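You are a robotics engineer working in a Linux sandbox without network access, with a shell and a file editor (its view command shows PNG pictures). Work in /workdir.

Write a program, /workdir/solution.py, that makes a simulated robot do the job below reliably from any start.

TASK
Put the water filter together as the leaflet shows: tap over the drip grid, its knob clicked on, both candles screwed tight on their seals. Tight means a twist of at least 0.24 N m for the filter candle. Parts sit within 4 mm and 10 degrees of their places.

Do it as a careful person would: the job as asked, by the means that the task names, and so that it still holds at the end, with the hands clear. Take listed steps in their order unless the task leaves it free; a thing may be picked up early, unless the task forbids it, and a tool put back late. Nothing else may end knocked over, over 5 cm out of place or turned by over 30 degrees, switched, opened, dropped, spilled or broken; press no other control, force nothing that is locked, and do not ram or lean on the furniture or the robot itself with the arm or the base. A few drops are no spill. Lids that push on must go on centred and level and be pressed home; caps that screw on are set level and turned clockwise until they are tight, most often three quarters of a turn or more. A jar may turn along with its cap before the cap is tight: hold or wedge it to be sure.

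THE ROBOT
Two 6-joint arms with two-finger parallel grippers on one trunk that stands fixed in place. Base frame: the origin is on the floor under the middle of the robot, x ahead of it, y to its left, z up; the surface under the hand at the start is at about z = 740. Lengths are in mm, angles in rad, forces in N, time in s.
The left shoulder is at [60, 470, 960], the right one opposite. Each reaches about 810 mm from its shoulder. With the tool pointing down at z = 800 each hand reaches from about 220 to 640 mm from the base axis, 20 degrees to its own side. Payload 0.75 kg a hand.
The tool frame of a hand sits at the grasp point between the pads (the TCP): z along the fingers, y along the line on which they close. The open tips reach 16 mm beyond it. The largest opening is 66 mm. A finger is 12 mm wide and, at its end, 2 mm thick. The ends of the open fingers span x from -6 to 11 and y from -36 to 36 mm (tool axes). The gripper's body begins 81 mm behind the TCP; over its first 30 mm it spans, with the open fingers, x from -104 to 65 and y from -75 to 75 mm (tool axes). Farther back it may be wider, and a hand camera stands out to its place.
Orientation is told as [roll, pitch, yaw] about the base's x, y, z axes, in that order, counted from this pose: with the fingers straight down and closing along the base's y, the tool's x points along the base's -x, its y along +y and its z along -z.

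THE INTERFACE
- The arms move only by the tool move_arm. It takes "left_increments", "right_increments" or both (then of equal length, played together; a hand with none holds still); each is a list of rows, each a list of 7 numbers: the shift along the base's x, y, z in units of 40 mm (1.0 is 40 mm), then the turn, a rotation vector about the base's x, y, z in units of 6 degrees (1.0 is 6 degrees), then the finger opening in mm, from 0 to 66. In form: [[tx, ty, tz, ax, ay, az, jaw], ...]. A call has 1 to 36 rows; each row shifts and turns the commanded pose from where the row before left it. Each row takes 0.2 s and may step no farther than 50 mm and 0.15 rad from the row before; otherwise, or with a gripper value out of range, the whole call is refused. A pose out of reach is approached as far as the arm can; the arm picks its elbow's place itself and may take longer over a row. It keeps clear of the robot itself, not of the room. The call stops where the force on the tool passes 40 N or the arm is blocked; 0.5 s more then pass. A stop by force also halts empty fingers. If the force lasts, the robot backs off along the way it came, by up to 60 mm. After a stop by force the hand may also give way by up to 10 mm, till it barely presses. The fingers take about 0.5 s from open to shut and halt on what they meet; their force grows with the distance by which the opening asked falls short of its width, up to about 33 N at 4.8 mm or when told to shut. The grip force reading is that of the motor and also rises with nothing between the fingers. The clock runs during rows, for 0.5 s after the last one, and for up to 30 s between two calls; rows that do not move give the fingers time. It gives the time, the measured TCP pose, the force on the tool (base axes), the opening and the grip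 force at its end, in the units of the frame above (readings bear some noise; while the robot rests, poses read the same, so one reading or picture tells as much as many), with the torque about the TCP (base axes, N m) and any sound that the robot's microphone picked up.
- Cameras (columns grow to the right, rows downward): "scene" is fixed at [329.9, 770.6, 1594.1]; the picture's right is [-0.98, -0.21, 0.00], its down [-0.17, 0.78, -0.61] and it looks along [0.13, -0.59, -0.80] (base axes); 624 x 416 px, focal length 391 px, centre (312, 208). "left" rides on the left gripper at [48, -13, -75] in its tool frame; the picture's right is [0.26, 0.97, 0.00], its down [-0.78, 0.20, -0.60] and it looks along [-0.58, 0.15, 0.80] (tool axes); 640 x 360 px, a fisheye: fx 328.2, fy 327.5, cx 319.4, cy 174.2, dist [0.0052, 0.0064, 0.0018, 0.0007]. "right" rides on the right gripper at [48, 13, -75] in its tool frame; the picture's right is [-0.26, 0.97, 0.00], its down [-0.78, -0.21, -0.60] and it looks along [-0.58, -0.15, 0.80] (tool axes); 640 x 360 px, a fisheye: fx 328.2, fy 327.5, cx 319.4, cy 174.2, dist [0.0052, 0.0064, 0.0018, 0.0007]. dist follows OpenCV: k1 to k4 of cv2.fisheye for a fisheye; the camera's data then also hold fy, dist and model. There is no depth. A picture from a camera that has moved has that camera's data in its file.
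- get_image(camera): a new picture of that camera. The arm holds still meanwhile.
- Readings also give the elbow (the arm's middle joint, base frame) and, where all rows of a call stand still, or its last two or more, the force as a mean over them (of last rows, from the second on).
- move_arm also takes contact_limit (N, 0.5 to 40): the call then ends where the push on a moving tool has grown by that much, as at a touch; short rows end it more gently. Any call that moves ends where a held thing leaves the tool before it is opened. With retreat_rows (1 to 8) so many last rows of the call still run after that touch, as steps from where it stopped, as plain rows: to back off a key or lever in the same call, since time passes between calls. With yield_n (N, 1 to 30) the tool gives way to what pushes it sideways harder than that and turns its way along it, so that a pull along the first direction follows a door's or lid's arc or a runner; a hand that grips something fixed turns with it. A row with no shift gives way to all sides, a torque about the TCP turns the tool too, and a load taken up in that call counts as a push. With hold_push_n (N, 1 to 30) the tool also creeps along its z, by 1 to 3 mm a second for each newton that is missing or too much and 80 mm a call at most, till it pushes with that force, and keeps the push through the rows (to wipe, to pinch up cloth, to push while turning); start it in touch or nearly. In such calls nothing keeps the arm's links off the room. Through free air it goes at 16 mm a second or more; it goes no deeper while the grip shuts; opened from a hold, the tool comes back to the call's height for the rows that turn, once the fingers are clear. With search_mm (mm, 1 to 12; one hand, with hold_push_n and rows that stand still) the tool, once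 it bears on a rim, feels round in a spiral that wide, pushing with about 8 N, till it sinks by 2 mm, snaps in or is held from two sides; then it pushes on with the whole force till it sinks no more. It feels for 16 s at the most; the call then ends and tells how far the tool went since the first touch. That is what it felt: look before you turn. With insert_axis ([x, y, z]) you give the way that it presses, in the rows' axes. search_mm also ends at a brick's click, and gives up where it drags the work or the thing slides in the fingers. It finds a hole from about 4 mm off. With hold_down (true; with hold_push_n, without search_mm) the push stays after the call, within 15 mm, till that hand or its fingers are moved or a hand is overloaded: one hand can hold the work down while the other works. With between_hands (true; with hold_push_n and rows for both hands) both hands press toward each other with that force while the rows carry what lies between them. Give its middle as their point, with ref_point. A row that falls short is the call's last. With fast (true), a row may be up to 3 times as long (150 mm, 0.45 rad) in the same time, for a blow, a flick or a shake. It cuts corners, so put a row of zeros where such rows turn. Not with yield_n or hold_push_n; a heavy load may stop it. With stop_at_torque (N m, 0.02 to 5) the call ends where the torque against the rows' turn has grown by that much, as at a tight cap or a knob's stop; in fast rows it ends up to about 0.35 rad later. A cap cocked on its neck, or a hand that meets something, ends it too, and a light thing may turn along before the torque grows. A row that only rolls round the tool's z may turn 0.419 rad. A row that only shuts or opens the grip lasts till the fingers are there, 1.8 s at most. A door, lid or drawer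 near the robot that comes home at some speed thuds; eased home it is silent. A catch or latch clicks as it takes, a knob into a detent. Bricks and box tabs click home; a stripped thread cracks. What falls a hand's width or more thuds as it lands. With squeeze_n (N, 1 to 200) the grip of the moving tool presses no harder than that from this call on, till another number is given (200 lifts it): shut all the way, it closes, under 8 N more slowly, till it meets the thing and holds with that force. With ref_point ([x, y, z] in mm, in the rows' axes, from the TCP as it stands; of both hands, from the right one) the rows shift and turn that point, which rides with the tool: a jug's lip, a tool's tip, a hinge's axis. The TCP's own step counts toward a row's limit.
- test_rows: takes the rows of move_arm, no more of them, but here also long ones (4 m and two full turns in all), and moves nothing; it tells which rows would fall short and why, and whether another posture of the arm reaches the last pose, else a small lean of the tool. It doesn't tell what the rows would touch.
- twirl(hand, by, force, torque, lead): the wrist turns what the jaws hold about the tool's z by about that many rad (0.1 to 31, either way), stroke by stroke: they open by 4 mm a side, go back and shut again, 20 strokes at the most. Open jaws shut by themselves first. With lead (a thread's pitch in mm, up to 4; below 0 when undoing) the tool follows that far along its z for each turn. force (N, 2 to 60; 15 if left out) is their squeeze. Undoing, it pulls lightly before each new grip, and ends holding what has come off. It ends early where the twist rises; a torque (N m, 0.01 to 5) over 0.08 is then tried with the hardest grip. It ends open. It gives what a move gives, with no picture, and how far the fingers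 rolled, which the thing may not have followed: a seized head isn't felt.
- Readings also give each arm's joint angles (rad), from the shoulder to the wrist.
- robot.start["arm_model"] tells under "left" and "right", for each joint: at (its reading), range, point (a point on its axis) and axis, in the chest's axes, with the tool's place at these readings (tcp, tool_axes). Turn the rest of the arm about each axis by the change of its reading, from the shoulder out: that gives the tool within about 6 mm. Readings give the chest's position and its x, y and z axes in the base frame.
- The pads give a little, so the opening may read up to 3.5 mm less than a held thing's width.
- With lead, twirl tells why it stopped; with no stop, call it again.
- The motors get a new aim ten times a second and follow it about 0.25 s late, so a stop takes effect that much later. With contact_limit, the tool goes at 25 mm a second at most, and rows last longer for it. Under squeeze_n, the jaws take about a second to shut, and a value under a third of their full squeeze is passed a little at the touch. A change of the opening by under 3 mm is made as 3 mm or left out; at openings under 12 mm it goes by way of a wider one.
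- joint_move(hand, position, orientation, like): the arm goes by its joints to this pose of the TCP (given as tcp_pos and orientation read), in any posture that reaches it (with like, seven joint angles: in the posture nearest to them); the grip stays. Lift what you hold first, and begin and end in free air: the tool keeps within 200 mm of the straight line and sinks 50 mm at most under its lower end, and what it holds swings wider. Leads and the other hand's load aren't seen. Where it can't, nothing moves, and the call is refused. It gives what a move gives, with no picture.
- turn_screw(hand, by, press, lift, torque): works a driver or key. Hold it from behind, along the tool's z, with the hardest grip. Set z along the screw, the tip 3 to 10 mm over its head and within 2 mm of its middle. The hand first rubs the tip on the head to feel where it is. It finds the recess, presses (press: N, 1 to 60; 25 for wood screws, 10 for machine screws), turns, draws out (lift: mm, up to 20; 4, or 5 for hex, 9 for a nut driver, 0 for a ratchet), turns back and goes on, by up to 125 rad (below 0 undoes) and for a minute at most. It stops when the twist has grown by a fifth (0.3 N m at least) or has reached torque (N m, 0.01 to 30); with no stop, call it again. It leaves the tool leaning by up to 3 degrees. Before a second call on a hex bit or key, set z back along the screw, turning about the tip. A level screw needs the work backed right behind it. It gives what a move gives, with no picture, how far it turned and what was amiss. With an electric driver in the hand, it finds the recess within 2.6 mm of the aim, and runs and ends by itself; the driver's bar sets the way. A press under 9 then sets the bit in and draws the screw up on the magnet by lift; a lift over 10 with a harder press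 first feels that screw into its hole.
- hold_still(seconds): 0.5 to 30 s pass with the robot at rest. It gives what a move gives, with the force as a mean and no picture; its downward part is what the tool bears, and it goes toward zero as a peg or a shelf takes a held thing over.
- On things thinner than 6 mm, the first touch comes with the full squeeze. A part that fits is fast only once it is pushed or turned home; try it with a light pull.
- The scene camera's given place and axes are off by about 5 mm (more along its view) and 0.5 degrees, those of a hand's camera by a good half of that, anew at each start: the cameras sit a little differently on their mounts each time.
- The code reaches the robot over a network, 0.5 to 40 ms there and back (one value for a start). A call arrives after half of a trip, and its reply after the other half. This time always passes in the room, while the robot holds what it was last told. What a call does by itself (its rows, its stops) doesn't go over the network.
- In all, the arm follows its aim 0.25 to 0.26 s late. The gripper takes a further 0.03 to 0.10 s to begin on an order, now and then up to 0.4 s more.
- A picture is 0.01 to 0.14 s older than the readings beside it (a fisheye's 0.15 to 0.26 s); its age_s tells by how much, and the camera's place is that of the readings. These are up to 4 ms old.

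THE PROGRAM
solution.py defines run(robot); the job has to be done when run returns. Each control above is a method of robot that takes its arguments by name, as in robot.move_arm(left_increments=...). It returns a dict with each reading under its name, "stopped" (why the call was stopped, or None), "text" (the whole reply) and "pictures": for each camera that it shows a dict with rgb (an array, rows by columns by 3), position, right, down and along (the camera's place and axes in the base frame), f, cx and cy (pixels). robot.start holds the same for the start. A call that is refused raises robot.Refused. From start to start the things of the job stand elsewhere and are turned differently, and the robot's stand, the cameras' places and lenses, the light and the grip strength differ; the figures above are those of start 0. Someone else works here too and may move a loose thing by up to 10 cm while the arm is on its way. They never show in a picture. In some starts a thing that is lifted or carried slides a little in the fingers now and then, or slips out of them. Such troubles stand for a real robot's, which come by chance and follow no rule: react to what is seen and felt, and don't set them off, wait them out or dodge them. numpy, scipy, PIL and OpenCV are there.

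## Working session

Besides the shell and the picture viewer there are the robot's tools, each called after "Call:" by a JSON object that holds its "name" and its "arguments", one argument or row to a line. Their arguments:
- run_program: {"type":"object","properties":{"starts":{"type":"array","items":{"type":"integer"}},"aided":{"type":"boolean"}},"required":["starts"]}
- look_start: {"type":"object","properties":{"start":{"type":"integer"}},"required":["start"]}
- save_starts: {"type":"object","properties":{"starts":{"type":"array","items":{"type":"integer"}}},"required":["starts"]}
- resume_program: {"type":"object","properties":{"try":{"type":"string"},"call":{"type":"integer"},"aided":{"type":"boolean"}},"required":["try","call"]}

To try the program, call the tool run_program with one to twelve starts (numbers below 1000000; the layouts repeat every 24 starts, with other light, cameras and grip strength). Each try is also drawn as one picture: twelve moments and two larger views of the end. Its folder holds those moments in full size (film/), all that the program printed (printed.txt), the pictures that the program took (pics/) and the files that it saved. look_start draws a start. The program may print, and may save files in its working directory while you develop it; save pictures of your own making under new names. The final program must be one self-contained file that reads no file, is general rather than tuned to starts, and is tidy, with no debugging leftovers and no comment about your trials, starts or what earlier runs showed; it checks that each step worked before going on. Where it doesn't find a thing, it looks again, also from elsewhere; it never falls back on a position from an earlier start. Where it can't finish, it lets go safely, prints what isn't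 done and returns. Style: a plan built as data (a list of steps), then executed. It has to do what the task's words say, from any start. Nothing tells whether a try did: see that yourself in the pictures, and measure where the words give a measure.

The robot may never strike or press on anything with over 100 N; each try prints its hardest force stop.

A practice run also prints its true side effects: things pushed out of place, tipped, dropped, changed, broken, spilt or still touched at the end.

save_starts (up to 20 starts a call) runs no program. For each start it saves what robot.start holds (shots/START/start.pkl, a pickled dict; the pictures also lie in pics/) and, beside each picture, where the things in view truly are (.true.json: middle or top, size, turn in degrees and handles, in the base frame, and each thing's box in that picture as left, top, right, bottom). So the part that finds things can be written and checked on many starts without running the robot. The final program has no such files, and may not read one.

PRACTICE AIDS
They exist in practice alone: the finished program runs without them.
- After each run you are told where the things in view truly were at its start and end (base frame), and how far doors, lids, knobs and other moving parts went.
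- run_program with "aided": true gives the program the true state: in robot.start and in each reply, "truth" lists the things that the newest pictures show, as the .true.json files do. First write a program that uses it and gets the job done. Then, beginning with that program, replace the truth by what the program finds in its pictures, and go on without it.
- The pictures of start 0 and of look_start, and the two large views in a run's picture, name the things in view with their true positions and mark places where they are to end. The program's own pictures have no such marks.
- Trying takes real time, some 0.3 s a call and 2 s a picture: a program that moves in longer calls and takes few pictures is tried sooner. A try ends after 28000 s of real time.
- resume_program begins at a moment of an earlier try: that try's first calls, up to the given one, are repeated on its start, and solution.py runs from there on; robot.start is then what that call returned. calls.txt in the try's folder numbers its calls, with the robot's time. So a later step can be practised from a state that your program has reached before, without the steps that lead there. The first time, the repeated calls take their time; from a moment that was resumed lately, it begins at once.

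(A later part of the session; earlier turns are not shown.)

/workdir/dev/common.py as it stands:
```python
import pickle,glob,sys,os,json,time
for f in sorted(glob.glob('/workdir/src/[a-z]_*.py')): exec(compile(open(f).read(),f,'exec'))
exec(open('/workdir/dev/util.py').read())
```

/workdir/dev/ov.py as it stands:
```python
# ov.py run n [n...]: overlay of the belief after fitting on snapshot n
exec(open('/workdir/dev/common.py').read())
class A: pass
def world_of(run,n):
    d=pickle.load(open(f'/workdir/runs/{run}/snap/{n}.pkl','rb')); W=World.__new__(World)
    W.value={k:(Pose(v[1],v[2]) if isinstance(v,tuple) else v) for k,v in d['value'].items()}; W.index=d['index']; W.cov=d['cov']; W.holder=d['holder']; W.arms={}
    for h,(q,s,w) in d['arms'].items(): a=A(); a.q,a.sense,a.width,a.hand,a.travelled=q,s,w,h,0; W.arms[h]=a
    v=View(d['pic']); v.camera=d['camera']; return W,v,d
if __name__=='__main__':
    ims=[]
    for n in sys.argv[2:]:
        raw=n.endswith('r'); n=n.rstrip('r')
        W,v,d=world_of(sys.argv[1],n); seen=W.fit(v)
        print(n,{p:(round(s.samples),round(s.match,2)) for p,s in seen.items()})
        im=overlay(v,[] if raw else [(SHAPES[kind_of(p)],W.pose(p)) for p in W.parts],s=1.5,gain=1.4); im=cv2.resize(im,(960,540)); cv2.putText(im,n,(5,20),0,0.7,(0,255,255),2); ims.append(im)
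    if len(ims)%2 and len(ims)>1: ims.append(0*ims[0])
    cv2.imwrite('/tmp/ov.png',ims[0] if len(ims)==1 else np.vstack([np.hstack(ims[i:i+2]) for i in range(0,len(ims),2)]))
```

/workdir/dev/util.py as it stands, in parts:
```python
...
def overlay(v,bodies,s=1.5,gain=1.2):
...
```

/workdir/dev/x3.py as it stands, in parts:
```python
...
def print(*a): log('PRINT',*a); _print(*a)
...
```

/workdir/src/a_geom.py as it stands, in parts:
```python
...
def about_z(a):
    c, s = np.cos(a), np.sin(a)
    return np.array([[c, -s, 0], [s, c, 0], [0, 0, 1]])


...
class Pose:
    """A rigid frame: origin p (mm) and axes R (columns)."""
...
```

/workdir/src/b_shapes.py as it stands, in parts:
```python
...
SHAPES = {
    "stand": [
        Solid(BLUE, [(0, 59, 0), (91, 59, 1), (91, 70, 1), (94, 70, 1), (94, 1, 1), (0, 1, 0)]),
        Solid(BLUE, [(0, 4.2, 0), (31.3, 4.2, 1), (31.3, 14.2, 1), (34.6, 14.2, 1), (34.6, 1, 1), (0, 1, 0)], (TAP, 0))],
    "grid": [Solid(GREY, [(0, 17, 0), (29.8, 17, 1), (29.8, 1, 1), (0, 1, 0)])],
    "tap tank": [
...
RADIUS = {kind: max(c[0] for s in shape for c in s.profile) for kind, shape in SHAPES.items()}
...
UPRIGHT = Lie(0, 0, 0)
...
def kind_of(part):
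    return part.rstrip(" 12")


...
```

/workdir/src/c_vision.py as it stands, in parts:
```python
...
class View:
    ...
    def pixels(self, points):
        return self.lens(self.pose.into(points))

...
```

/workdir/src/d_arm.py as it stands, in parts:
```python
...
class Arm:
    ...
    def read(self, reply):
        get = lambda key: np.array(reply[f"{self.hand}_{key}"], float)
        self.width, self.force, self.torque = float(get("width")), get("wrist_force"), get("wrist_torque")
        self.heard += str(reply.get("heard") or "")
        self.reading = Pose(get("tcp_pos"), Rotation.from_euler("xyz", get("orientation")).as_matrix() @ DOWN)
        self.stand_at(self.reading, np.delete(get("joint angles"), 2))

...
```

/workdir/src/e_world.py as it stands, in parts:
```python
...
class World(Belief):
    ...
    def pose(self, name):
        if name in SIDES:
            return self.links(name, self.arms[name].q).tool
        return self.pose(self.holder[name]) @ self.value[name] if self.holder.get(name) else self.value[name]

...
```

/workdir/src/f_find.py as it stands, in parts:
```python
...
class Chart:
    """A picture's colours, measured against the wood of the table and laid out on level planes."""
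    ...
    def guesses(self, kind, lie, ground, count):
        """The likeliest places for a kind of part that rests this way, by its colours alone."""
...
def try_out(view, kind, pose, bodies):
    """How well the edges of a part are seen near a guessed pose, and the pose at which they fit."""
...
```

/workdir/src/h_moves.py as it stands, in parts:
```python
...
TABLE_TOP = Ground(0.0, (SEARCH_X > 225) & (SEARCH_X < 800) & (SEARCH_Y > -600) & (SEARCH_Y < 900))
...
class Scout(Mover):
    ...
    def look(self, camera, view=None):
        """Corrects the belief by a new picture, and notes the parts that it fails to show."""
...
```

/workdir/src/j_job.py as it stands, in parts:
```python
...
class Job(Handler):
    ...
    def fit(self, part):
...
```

View /tmp/ov.png

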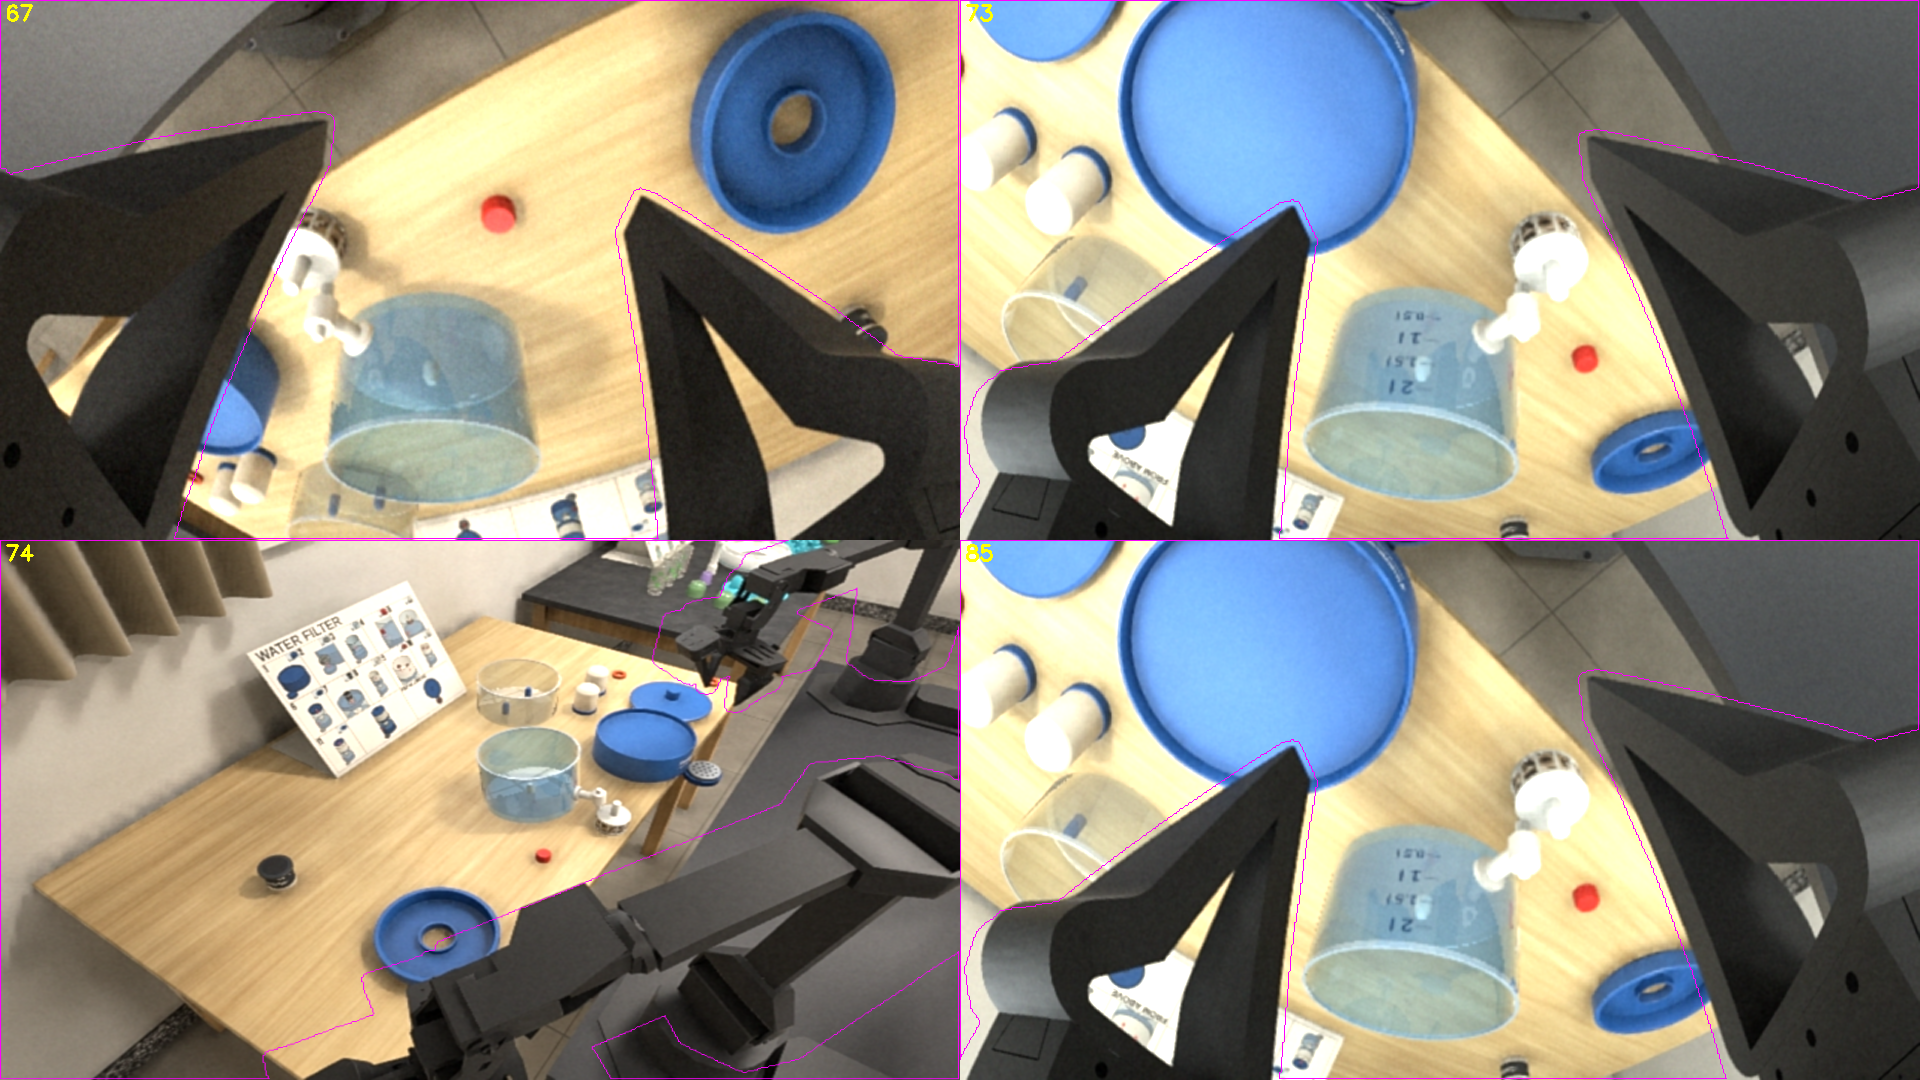

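```bash
cd /workdir; sed -n 1,24p runs/037_start2027/dev.txt | cut -c1-200; cat dev/util.py; nproc; grep -h -A4 "SEEK.*\(tap tank\|candle tank\|stand\)" runs/03*/dev.txt runs/025*/dev.txt | grep -c SEEK
```

```text
Mon Dec 28 01:17:20 2026 cpus 2
   0 #0   look1 s [0. 0. 0.] [0. 0. 0.] 
   0 #0 STEP 0 find the parts clock 
   5 #3   look2 s [0. 0. 0.] [0. 0. 0.] 
  10 #3 SEARCH 0 2 5s ['stand', 'dish', 'lid'] stand 0.57 [608.  70.] -3.09 tilt 0.00; dish 0.53 [428. 484.] -0.00 tilt 0.01; lid 0.55 [ 434. -248.] 0.00 tilt 0.00
  10 #3   look3 s [-0.5  0.4  5.5] [ 2. -4. -2.] stand:118/0.61/a19 m6.3 e14.3,4.2,-0.0 y-0.3; dish:83/0.48 m1.9 e7.1,6.1,-0.0; lid:47/0.62 m5.7 e15.2,8.5,0.0
  15 #4   mv l 17 [ 240  308 1030] err [-0.5  0.6  0.2] [-1 -3  2  1  1 -4] F [ 1 -2  1] w 66.0  
  19 #5   look4 left [ 0.8 -1.4  4.1] [-56.  49.  64.] dish:264/0.62 m5.7 e2.5,2.7,-0.0; stand:242/0.61/a47 m5.8 e8.7,2.7,0.0 y0.0; lid:22/0.41 m6.4 e9.6,5.5,0.0
  21 #6   mv l 12 [ 470  404 1030] err [ 0.6 -0.1 -1.2] [-1  2  1  1 -4  0] F [-1  2 -3] w 66.0  
  23 #7   look5 left [-2.8  4.2 -1.2] [ 1.  4. -2.] stand:125/0.58/a51 m3.7 e5.7,0.5,0.0 y-0.3; dish:118/0.64 m1.6 e1.8,1.2,-0.0
  26 #8   mv l 13 [ 226  509 1029] err [0.4 0.3 0.9] [ 0 -2 -2 -1 -1  4] F [0 1 1] w 66.0  
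  29 #9   look6 left [ 0.   0.7 -0.8] [3. 1. 2.] dish:198/0.58 m0.8 e2.6,1.5,-0.0; stand:15/0.35 m1.1 e6.7,1.0,0.0 y-0.3
  31 #10   mv l 11 [ 200  696 1009] err [ 0.7 -0.5 -0.5] [ 3  4 -2  0  4  1] F [ 1 -1 -2] w 66.0  
  34 #12   mv r 16 [ 259 -101 1030] err [2.3 0.8 0.3] [ -3   8 -13  -3   7   0] F [2 3 0] w 66.0  
  39 #13   look7 right [ 4.2 -3.5  0.7] [39. 20. 32.] stand:168/0.64/a57 m3.8 e3.2,-0.4,0.1 y-0.3; dish:160/0.52 m2.8 e0.0,0.3,-0.0; lid:82/0.77 m6.5 e3.6,-0.7,-0.0
  41 #14   mv r 11 [ 459 -198 1025] err [-1.1  0.9  1.2] [ 2 -6  6  1 -5  3] F [-4 -1 -3] w 66.0  
  43 #15   look8 right [ 0.  -0.3 -1. ] [-2. -0. -2.] stand:144/0.65/a45 m0.3 e3.3,-0.1,0.1 y-0.3
  46 #16   mv r 14 [ 219 -390 1026] err [-0.2 -1.  -0. ] [-3 -8  5 -1 -5 -4] F [-2  0  0] w 66.0  
  48 #17   look9 right [ 0.6  0.7 -0.5] [-2.  4.  0.] lid:112/0.81 m0.5 e3.4,-1.1,-0.1; stand:80/0.63 m0.3 e3.1,-0.3,0.1 y-0.3
  51 #18   look10 s [0.  0.3 1.2] [0. 1. 0.] stand:118/0.59/a20 m0.4 e3.2,-0.7,0.1 y-0.3
 197 #18 SEARCH 0 7 145s  stand 0.59 [607.  64.] -3.08 tilt 0.01; tap tank 0.52 [697. 317.] 3.11 tilt 0.00; dish 0.59 [423. 483.] -0.00 tilt 0.01; candle tank 0.64 [ 682. -154.] 1.51 tilt 0.00; lid 0.
 197 #18 === STATE 18 before step 1
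 197 #18 table Table(front=289.0, right=-550.0, left=752.0)
 197 #18 STEP 1 lay the drip grid in the tray clock 
np.set_printoptions(suppress=True,linewidth=220,precision=2)
NAMES={'filter stand':'stand','drip grid':'grid','tap tank':'tap tank','stone cage':'cage','middle dish':'dish','carbon cartridge':'cartridge','candle tank':'candle tank','filter lid':'lid','rubber seal':'seal','tap knob':'knob','filter candle':'candle'}
def truth_things(tr):
    out=[]
    for t in tr:
        if t['name'] not in NAMES: continue
        k=NAMES[t['name']]; y=np.radians(t['yaw']); p=np.array(t['centre'],float); p[2]-=t['size'][2]/2
        if not t['tilt']: p[2]=t['foot_top_z'][0]
        if k in('stand','tap tank'):
            y-=np.pi/2; p-=level(y)*(34 if k=='stand' else 26)
        P=Pose(p,about_z(y)); P.true_tilt=t['tilt']; out.append((k,P))
    return out
def shot_truth(s):
    tr={}
    for f in glob.glob(f'/workdir/shots/{s}/pics/*.true.json'):
        for t in json.load(open(f))['things']: tr[tuple(t['centre'])]=t
    return truth_things(tr.values())
def overlay(v,bodies,s=1.5,gain=1.2):
    im=np.clip(cv2.resize(v.rgb[:,:,::-1],None,fx=s,fy=s,interpolation=cv2.INTER_CUBIC)*gain,0,255).astype(np.uint8)
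    for c in cv2.findContours(v.free.copy(),cv2.RETR_LIST,cv2.CHAIN_APPROX_NONE)[0]: cv2.polylines(im,[(c*s).astype(np.int32)],True,(255,0,255),1)
    for k in range(len(bodies)):
        e=edges_of(v,bodies,k)
        if not len(e.uv): continue
        r,w=likeliest(*peaks(v,e,3),0*e.uv[:,0],0.8)
        for (a,b),ww in zip(e.uv,w): cv2.circle(im,(int(round((a+.5)*s-.5)),int(round((b+.5)*s-.5))),1,(0,255,0) if ww>0.5 else (0,0,255),-1)
    return im
2
10
```

```bash
cd /workdir; cat src/c_vision.py | sed -n 1,200p
```

```text
# ---------------------------------------------------------------- pictures

class View:
    """A picture with its lens and the pose of its camera (x right, y down, z along the view)."""

    def __init__(self, picture, camera=None):
        self.rgb = cv2.GaussianBlur(np.asarray(picture["rgb"], np.float32), (0, 0), 0.6)
        self.f = np.array([picture["f"], picture.get("fy", picture["f"])], float)
        self.centre = np.array([picture["cx"], picture["cy"]], float) - 0.5
        self.dist = np.array(picture["dist"], float) if picture.get("model") == "fisheye" else None
        axes = np.column_stack([picture["right"], picture["down"], picture["along"]])
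        self.pose = Pose(picture["position"], Rotation.from_matrix(axes).as_matrix())
        self.free, self.camera = np.ones(self.rgb.shape[:2], np.uint8), camera

    def lens(self, q):
        """Pixels of points that are given in the camera's frame."""
        if self.dist is None:
            return q[..., :2] / np.maximum(q[..., 2:], 1.0) * self.f + self.centre
        r = np.hypot(q[..., 0], q[..., 1]) + 1e-9
        t = np.arctan2(r, q[..., 2])
        k, u = self.dist, t * t
        bent = t * (1 + u * (k[0] + u * (k[1] + u * (k[2] + u * k[3]))))
        return q[..., :2] * (bent / r)[..., None] * self.f + self.centre

    def pixels(self, points):
        return self.lens(self.pose.into(points))

    def sample(self, image, uv, outside=None):
        """Values of an image at the pixels uv (rows by columns by 2)."""
        uv = np.clip(uv, -50, 5000).astype(np.float32)
        if outside is None:
            return cv2.remap(image, uv, None, cv2.INTER_LINEAR, borderMode=cv2.BORDER_REPLICATE)
        return cv2.remap(image, uv, None, cv2.INTER_NEAREST, borderMode=cv2.BORDER_CONSTANT, borderValue=outside)

    def open_at(self, uv):
        """Whether these pixels lie in the picture and clear of the robot."""
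        return self.sample(self.free, uv[None], 0)[0] > 0 if len(uv) else np.zeros(0, bool)


def outline(shape, eye, pitch):
    """Creases and contours of a shape as seen from eye, about one sample for each pitch (rad) of the view.

    A row holds point, tangent, a direction across the edge, solid, profile corner, and the face seen on either side.
    """
    rows = []
    for k, solid in enumerate(shape):
        if solid.look != "opaque":
            continue
        rz = np.array(solid.profile, float)[:, :2]
        run = np.diff(rz, axis=0)
        normal = unit(np.column_stack([-run[:, 1], run[:, 0]]))
        base = np.array([*solid.at, 0.0])
        e = eye - base
        far, side = np.hypot(e[0], e[1]), bearing(e)
        closed = np.allclose(rz[0], rz[-1])
        for i, (r, z) in enumerate(rz[:-1]):
            step = pitch * np.hypot(far, e[2] - z)
            if r > 0:
                a = np.linspace(0, 2 * np.pi, int(np.clip(2 * np.pi * r / step, 8, 160)), endpoint=False) + 0.1
                c, s = np.cos(a), np.sin(a)
                before, after = normal[i - 1] if i or closed else normal[i], normal[i]
                facing = np.array([n[0] * (far * np.cos(a - side) - r) + n[1] * (e[2] - z) > 0 for n in (before, after)])
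                convex = before[0] * after[1] - before[1] * after[0] < 0
                keep = (facing[0] != facing[1]) & convex | facing.all(0) & bool(solid.profile[i][2])
                contour = facing[0] != facing[1]
                along = np.where(facing[1][:, None], -unit(run[i]), unit(run[i - 1]))
                inner = np.where(facing[1], after[1], before[1])
                rows.append(np.column_stack([
                    base[0] + r * c, base[1] + r * s, z + 0 * c, -s, c, 0 * c,
                    along[:, 0] * c, along[:, 0] * s, along[:, 1],
                    k + 0 * c, i + 0 * c, inner, np.where(contour, np.nan, before[1])])[keep])
            n, length = normal[i], np.linalg.norm(run[i])
            cos = (r - n[1] / n[0] * (e[2] - z)) / max(far, 1e-6) if n[0] > 0.3 else 2
            if abs(cos) < 1 and length > 2.5:
                m = int(np.clip(length / step, 1, 16))
                t = np.tile((np.arange(m) + 0.5) / m, 2)
                a = side + np.repeat([-1, 1], m) * np.arccos(cos)
                c, s, d = np.cos(a), np.sin(a), run[i] / length
                rr = r + t * run[i, 0]
                rows.append(np.column_stack([
                    base[0] + rr * c, base[1] + rr * s, z + t * run[i, 1], d[0] * c, d[0] * s, d[1] + 0 * c,
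                    n[0] * c, n[0] * s, n[1] + 0 * c, k + 0 * c, i + t, n[1] + 0 * c, np.nan * c]))
    return np.vstack(rows)


def cast(shape, eye, rays, beyond):
    """Where rays from eye first meet the shape after the given distances: distance, and colour there."""
    best, colour = np.full(len(rays), np.inf), np.zeros((len(rays), 3))
    for solid in shape:
        rz = np.array(solid.profile, float)[:, :2]
        e = eye - np.array([*solid.at, 0.0])
        middle = np.array([0, 0, rz[:, 1].mean()]) - e
        ball = np.hypot(rz[:, 0], rz[:, 1] - rz[:, 1].mean()).max()
        near = np.flatnonzero(middle @ middle - (rays @ middle) ** 2 < ball * ball)
        if solid.look == "clear" or not len(near):
            continue
        d = rays[near]
        dd, ed, ee = (d[:, :2] ** 2).sum(1)[:, None], (d[:, :2] @ e[:2])[:, None], e[:2] @ e[:2]
        r0, z0, (dr, dz) = rz[:-1, 0], rz[:-1, 1], np.diff(rz, axis=0).T
        flat = np.abs(dz) < 1e-6
        slope = np.where(flat, 0, dr / np.where(flat, 1, dz))
        u, v = r0 + slope * (e[2] - z0), slope * d[:, 2:]
        a, b, c = dd - v * v + 1e-12, ed - u * v, ee - u * u
        root = np.sqrt(np.maximum(b * b - a * c, 0))
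        for sign in (-1, 1):
            t = np.where(flat, (z0 - e[2]) / (d[:, 2:] + 1e-12), (-b + sign * root) / a)
            r = np.sqrt(np.maximum(ee + t * (2 * ed + t * dd), 0))
            s = np.where(flat, (r - r0) / (dr + 1e-12), (e[2] + t * d[:, 2:] - z0) / (dz + 1e-12))
            t = np.where((flat | (root > 0)) & (s >= 0) & (s <= 1) & (t > beyond[near, None]), t, np.inf).min(1)
            nearer = near[t < best[near]]
            best[near] = np.minimum(best[near], t)
            colour[nearer] = solid.colour
    return best, colour


Edges = namedtuple("Edges", "points uv normal inside outside source")


def edges_of(view, bodies, index, pitch=0.013):
    """The visible edge samples of bodies[index], with the colours to expect on either side of them."""
    shape, pose = bodies[index]
    eye = view.pose.p
    o = outline(shape, pose.into(eye), pitch)
    o = o[view.open_at(view.pixels(pose.out(o[:, :3])))]
    points = pose.out(o[:, :3])
    depth = np.linalg.norm(points - eye, axis=1)
    rays = (points - eye) / depth[:, None]
    uv = view.pixels(points)
    tangent = unit(view.pixels(pose.out(o[:, :3] + 0.1 * o[:, 3:6])) - uv)
    normal = np.column_stack([-tangent[:, 1], tangent[:, 0]])
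    normal *= np.where(((view.pixels(pose.out(o[:, :3] + 0.1 * o[:, 6:9])) - uv) * normal).sum(1) < 0, -1, 1)[:, None]
    seen, back, behind = np.ones(len(o), bool), np.full(len(o), np.inf), np.tile(np.array(WOOD, float), (len(o), 1))
    for other, place in bodies if len(o) else ():
        start, ways = place.into(eye), rays @ place.R
        if (np.linalg.norm(np.cross(ways, start - 50 * UP), axis=1) > 175).all():
            continue
        seen &= cast(other, start, ways, 0 * depth)[0] > depth - 1.5
        t, colour = cast(other, start, ways, depth + 1.5)
        behind[t < back], back = colour[t < back], np.minimum(back, t)
    own = np.array([solid.colour for solid in shape], float)[o[:, 9].astype(int)]
    crease = np.isfinite(o[:, 12])
    inside = own * (0.7 + 0.3 * o[:, 11:12])
    outside = np.where(crease[:, None], own * (0.7 + 0.3 * np.nan_to_num(o[:, 12:13])), behind)
    return Edges(*(a[seen] for a in (o[:, :3], uv, normal, inside, outside, o[:, 9:11])))


def responses(view, e, span):
    """How well each place within span pixels across an edge sample looks like that edge, and the gradient there."""
    t = np.arange(-span - 2, span + 3)
    line = e.uv[:, None] + t[None, :, None] * e.normal[:, None]
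    aside = e.normal[:, None, ::-1] * [-1.5, 1.5]
    p = sum(view.sample(view.rgb, line + k * aside) for k in (-1, 0, 1)) / 3
    gradient = np.linalg.norm(p[:, 3:-1] - p[:, 1:-3], axis=2)
    strength = (gradient / (p[:, 2:-2].mean(2) + 25)) ** 2
    log = np.log(p + 10)
    seen, want = log[:, 4:] - log[:, :-4], (np.log(e.outside + 10) - np.log(e.inside + 10))[:, None]
    light, want_light = seen.mean(2), want.mean(2)
    hue, want_hue = seen - light[..., None], want - want_light[..., None]
    size = (want_hue ** 2).sum(2)
    agree = np.where(size > 0.02, np.clip((hue * want_hue).sum(2) / (0.25 * size + 1e-9), 0.02, 1),
                     np.exp(-(hue ** 2).sum(2) / 0.1))
    agree *= np.where((np.abs(want_light) > np.where(size > 0.02, 0.6, 0.15)) & (light * want_light < 0), 0.25, 1)
    free = view.sample(view.free, line[:, 2:-2], 0)
    return strength / (strength + 0.08 ** 2) * agree * free, gradient


def peaks(view, e, span, count=3):
    """The best candidates for each edge sample: offsets along its normal (pixels) and their strengths."""
    score, g = responses(view, e, span)
    a, b, c = g[:, :-2], g[:, 1:-1], g[:, 2:]
    score = np.where((b > a) & (b >= c), score[:, 1:-1], 0)
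    offset = np.arange(1 - span, span) + np.clip(0.5 * (a - c) / (a - 2 * b + c - 1e-6), -0.5, 0.5)
    best = np.argsort(-score, axis=1)[:, :count]
    return np.take_along_axis(offset, best, 1), np.take_along_axis(score, best, 1)


def likeliest(offsets, strengths, shift, sigma):
    """For edge samples now shifted so far: the residual towards their candidates, and its weight (0 to 1)."""
    r = offsets - shift[..., None]
    w = strengths * np.exp(-0.5 * (r / sigma) ** 2)
    total = w.sum(-1)
    return (w * r).sum(-1) / (total + 1e-9), total / (total + 0.15)


def twist_jacobian(view, q, normal):
    """How far points q (camera frame) move along their image normals for a shift and a turn in that frame."""
    uv = view.lens(q)
    g = np.column_stack([((view.lens(q + 0.01 * d) - uv) * normal).sum(1) / 0.01 for d in np.eye(3)])
    return np.hstack([g, np.cross(q, g)])


# ---------------------------------------------------------------- the hands in a picture

# Edges of one finger (ends, where to sample, which side is dark), and convex pieces of it; y counts from its pad.
FINGER_EDGES = [((8.41, -0.06, 16), (-1.31, -0.06, 16), np.linspace(0.25, 0.75, 4), 1),
                ((-1.31, -0.06, 16), (-20.93, 5.38, -38), np.linspace(0.06, 0.9, 24), 1),
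                ((8.41, 2.29, 16), (19.27, 25.46, -38), np.linspace(0.06, 0.85, 24), -1)]
FINGER_HULLS = [
```

```bash
cd /workdir; cat > dev/as1.py <<'E'
src=open('/workdir/dev/ov.py').read().split("if __name__")[0]; exec(src)
import re
for run in sys.argv[1:]:
    run=os.path.basename(run)
    L=open(f'/workdir/runs/{run}/dev.txt').read().split('STEP 1')[0]
    ns=[int(n) for n in re.findall(r'look(\d+)',L)]
    ns=[n for n in ns if 4<=n<=10]
    W1,_,_=world_of(run,max(ns)+1); vs=[]
    for n in ns: W,v,d=world_of(run,n); W.fit(v); vs.append(v)
    out=[]
    for kind in ('stand','tap tank','candle tank'):
        bodies=[(SHAPES[kind_of(p)],W1.pose(p)) for p in W1.parts if p!=kind and RADIUS[kind_of(p)]>50]
        P=W1.pose(kind); r=[try_out(v,kind,P,bodies)[0].aside for v in vs]
        wrong=[sum(try_out(v,kind,P@Pose(R=about_z(a)),bodies)[0].aside for v in vs) for a in ((0.7,1.5,2.3) if kind=='candle tank' else (0.7,1.5,2.3,3.1,-2.3,-1.5,-0.7))]
        out.append(f"{kind}: {np.round(r).astype(int)} sum {sum(r):.0f} wrong {max(wrong):.0f}")
    print(run[3:],' | '.join(out),flush=True)
E
export OMP_NUM_THREADS=1; (python3 dev/as1.py runs/037_* > /tmp/a1.txt &  python3 dev/as1.py runs/032_* > /tmp/a2.txt; wait); cat /tmp/a1.txt /tmp/a2.txt
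```

```text
_start2020 stand: [48 49 12 52 29  0 19] sum 209 wrong 0 | tap tank: [ 0 27  0 20  0  0 16] sum 64 wrong 16 | candle tank: [19  0  0 12 30 25 19] sum 105 wrong 0
_start2021 stand: [49 52 13 56  0  0 20] sum 191 wrong 0 | tap tank: [ 0 31  0 19  0  0 17] sum 67 wrong 15 | candle tank: [19  0  0 11 31 25 20] sum 106 wrong 11
_start2022 stand: [52 56 38 56 22  0 19] sum 244 wrong 7 | tap tank: [ 0 29  0 22  0  0 16] sum 68 wrong 11 | candle tank: [21  0  0 11 31 22 19] sum 104 wrong 0
_start2023 stand: [53 55 24 53 12  0 23] sum 221 wrong 0 | tap tank: [ 0 30  0 21  0  0 17] sum 68 wrong 18 | candle tank: [19  0  0 12 31 24 18] sum 104 wrong 9
_start2024 stand: [49 51  7 59 34  0 19] sum 220 wrong 0 | tap tank: [ 0 28  0 21  0  0 17] sum 66 wrong 17 | candle tank: [20  0  0  0 31 21 20] sum 92 wrong 8
_start312 stand: [54 52 23 52  0  0 25] sum 205 wrong 9 | tap tank: [ 0 30  0 21  0  0 20] sum 71 wrong 7 | candle tank: [22  0  0  0 31 22 18] sum 92 wrong 12
_start313 stand: [55 57 35 55  7  0 21] sum 231 wrong 17 | tap tank: [ 0 29  0 21  0  0 16] sum 66 wrong 23 | candle tank: [20  0  0 11 30 25 19] sum 105 wrong 0
_start314 stand: [52 50 18 52  0  0  0] sum 172 wrong 8 | tap tank: [ 0 29  0 20  0  0 16] sum 65 wrong 6 | candle tank: [20  0  0 11 31 25 16] sum 103 wrong 0
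_start315 stand: [49 40 22 56  0 12 22] sum 201 wrong 8 | tap tank: [ 0 29  0 21  0  0 17] sum 66 wrong 16 | candle tank: [20  0  0  8 30 24 17] sum 100 wrong 0
_start316 stand: [52 54 15 59 36  0  0] sum 216 wrong 0 | tap tank: [ 0 30  0 21  0  0  8] sum 60 wrong 32 | candle tank: [20  0  0 11 30 24 18] sum 102 wrong 0
_start317 stand: [50 53 19 56  0  0 10] sum 188 wrong 0 | tap tank: [ 0 30  0 21  0  0 16] sum 67 wrong 17 | candle tank: [20  0  0 11 31 24 17] sum 104 wrong 11
_start318 stand: [54 58 42 55  0  0 17] sum 226 wrong 16 | tap tank: [ 0 30  0 20  0  0 13] sum 62 wrong 17 | candle tank: [20  0  0 11 31 21 15] sum 99 wrong 8
_start319 stand: [51 51 20 57 25  0  6] sum 209 wrong 18 | tap tank: [ 0 30  0 21  0  0 13] sum 65 wrong 20 | candle tank: [20  0  0 12 31 25 19] sum 107 wrong 8
_start320 stand: [52 52  0 55 31  0 10] sum 199 wrong 10 | tap tank: [ 0 29  0 21  0  0 17] sum 66 wrong 16 | candle tank: [20  0  0 11 31 21 18] sum 101 wrong 8
_start321 stand: [50 52 12 56 20  0 21] sum 211 wrong 0 | tap tank: [ 0 23  0 21  0  0 16] sum 61 wrong 21 | candle tank: [20  0  0 11 28 25 19] sum 103 wrong 0
_start322 stand: [53 55 31 54 14  0 22] sum 229 wrong 0 | tap tank: [ 0 29  0 19  0  0 18] sum 66 wrong 19 | candle tank: [20  0  0 10 30 24 16] sum 99 wrong 0
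_start323 stand: [52 53  0 57 47  0 15] sum 224 wrong 0 | tap tank: [ 0 22  0 20  0  0 15] sum 57 wrong 8 | candle tank: [18  0  0 11 29 23 17] sum 98 wrong 0Traceback (most recent call last):
  File "/workdir/dev/as1.py", line 13, in <module>
    P=W1.pose(kind); r=[try_out(v,kind,P,bodies)[0].aside for v in vs]
  File "/workdir/src/e_world.py", line 163, in pose
    return self.pose(self.holder[name]) @ self.value[name] if self.holder.get(name) else self.value[name]
                                                                                         ~~~~~~~~~~^^^^^^
KeyError: 'tap tank'
```

```bash
cd /workdir; grep -E "SEARCH|SEEK|look" runs/037_start2025/dev.txt | sed -n 11,17p | cut -c1-420; for d in runs/03[0-27]_* runs/025*; do sed '/STEP 1/q' $d/dev.txt | grep -h "SEEK" | sed "s|^|$d|"; done; for d in runs/03[0-27]_*; do sed '/STEP 1/q' $d/dev.txt | grep -h "SEARCH 0 7" | head -1 | grep -o "tap tank [0-9.]*" ; done | sort | uniq -c
```

```text
  57 #18   look10 s [-1.1  0.5  0.9] [-1. -0. -1.] stand:97/0.62 m0.3 e-0.1,0.4,-0.1 y0.2; lid:45/0.78 m0.7 e-2.3,-0.4,0.1
 188 #18 SEARCH 0 7 130s  stand 0.61 [625.  97.] -2.96 tilt 0.01; dish 0.56 [415. 450.] -0.00 tilt 0.01; candle tank 0.65 [ 675. -145.] 1.42 tilt 0.00; lid 0.78 [ 438. -246.] -0.00 tilt 0.01; grid 0.73 [387. 166.] -0.00 tilt 0.00; knob 0.67 [335. 247.] -0.00 tilt 0.00; cage 0.73 [466. 284.] -0.00 tilt 0.00; cartridge 0.62 [599. 525.] -0.00 tilt 0.00; seal 0.70 [367. -42.] -0.00 tilt 0.00; seal 0.72 [334.  43.] -0.00 
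 188 #18 SEEK ['tap tank']
 207 #22   look11 left [-0.7 -0.5  0.2] [-2.  0. -2.] dish:265/0.58 m0.7 e-1.3,1.7,-0.0; stand:255/0.64/a48 m0.9 e-0.9,-0.1,-0.0 y0.2; candle tank:101/0.55/a23 m2.0 e-1.9,0.4,-0.0; cage:51/0.73 m1.1 e-2.3,1.2,0.0; cartridge:50/0.59 m1.1 e-0.4,2.5,-0.0; grid:47/0.77 m0.8 e-2.4,0.4,-0.0; knob:29/0.66 m0.7 e-2.8,1.2,-0.0; candle 1:28/0.71 m1.6 e-2.3,-0.3,0.0; lid:19/0.56 m1.1 e-3.3,-0.9,0.1; seal 2:14/0.82 m0.6 e-2.4,1.
 209 #23   look12 s [ 0.4 -0.6 -3. ] [ 2. -1.  1.] stand:125/0.63/a23 m0.3 e-1.1,-0.1,-0.1 y0.1; candle tank:90/0.68/a12 m0.7 e-1.3,-0.1,0.0
 214 #23 SEARCH 0 7 5s ['tap tank'] tap tank 0.44 [691. 314.] 3.11 tilt 0.00
 216 #24   look13 s [ 0.3 -0.1 -0.5] [ 0.  0. -0.] stand:125/0.63/a24 m0.2 e-1.2,-0.2,-0.1 y0.1; tap tank:118/0.50/a20 m0.9 e-0.3,0.5,0.0 y-0.9
runs/037_start2025 188 #18 SEEK ['tap tank']
runs/025_start119 239 #18 SEEK ['stand', 'knob', 'seal 2']
      1 tap tank 0.43
      1 tap tank 0.44
      1 tap tank 0.48
      3 tap tank 0.49
      4 tap tank 0.50
      7 tap tank 0.51
      7 tap tank 0.52
      3 tap tank 0.53
     10 tap tank 0.54
      4 tap tank 0.55
      3 tap tank 0.56
      1 tap tank 0.57
      2 tap tank 0.58
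```

```bash
cd /workdir; cat > dev/as2.py <<'E'
src=open('/workdir/dev/ov.py').read().split("if __name__")[0]; exec(src)
run=sys.argv[1]; kind='tap tank'; W1,_,_=world_of(run,15); ims=[]
for n in (4,5,6,7,8,9,10):
    W,v,d=world_of(run,n); W.fit(v); c=Chart(v)
    bodies=[(SHAPES[kind_of(p)],W1.pose(p)) for p in W1.parts if p!=kind and RADIUS[kind_of(p)]>50]
    s,P=try_out(v,kind,W1.pose(kind),bodies); print(n,np.round(s,2),['%.2f %s %.0f'%(l,p.p[:2].round(),np.degrees(p.yaw)) for l,p in c.guesses(kind,UPRIGHT,TABLE_TOP,4)])
    if s.samples>20:
        im=overlay(v,[(SHAPES[kind],P)],s=3,gain=1.2); u=(v.pixels(P.out([20,0,60]))*3).astype(int); im=np.pad(im,((300,300),(300,300),(0,0)))[u[1]+30:u[1]+570,u[0]:u[0]+600]; ims.append(im)
print(W1.pose(kind).p,np.degrees(W1.pose(kind).yaw))
ims=(ims+[0*ims[0]]*6)[:6]; cv2.imwrite('/tmp/ov.png',np.vstack([np.hstack(ims[:3]),np.hstack(ims[3:])]))
E
OMP_NUM_THREADS=1 python3 dev/as2.py 037_start2025
```

```text
4 [85.3   0.44  8.69] ['0.69 [718. 278.] 175', '0.66 [718. 236.] 160', '0.65 [565. 329.] -160', '0.65 [673. 299.] -130']
5 [311.97   0.58  28.35] ['0.84 [754. 284.] 50', '0.81 [724. 323.] 175', '0.79 [679. 302.] 170', '0.75 [688. 347.] -165']
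6 [0. 0. 0.] ['0.62 [262. 191.] -5', '0.61 [274. 149.] 20', '0.61 [265. 233.] -25', '0.60 [352.  71.] 80']
7 [121.22   0.53  22.69] ['0.85 [673. 275.] 170', '0.82 [709. 365.] -90', '0.82 [703. 308.] -145', '0.79 [655. 236.] 130']
8 [0. 0. 0.] ['0.61 [508. 161.] -170', '0.61 [508. 110.] 165', '0.60 [523.  11.] -120', '0.60 [490. 206.] -145']
9 [31.48  0.5   0.  ] ['0.62 [367. -46.] -5', '0.62 [391.   5.] -40', '0.59 [367. -91.] 15', '0.59 [ 262. -166.] -170']
10 [118.23   0.53  20.53] ['0.89 [730. 416.] 30', '0.88 [682. 287.] 170', '0.86 [772. 407.] 105', '0.85 [727. 365.] -100']
[690.53 315.04 740.01] 178.08454140670102
```

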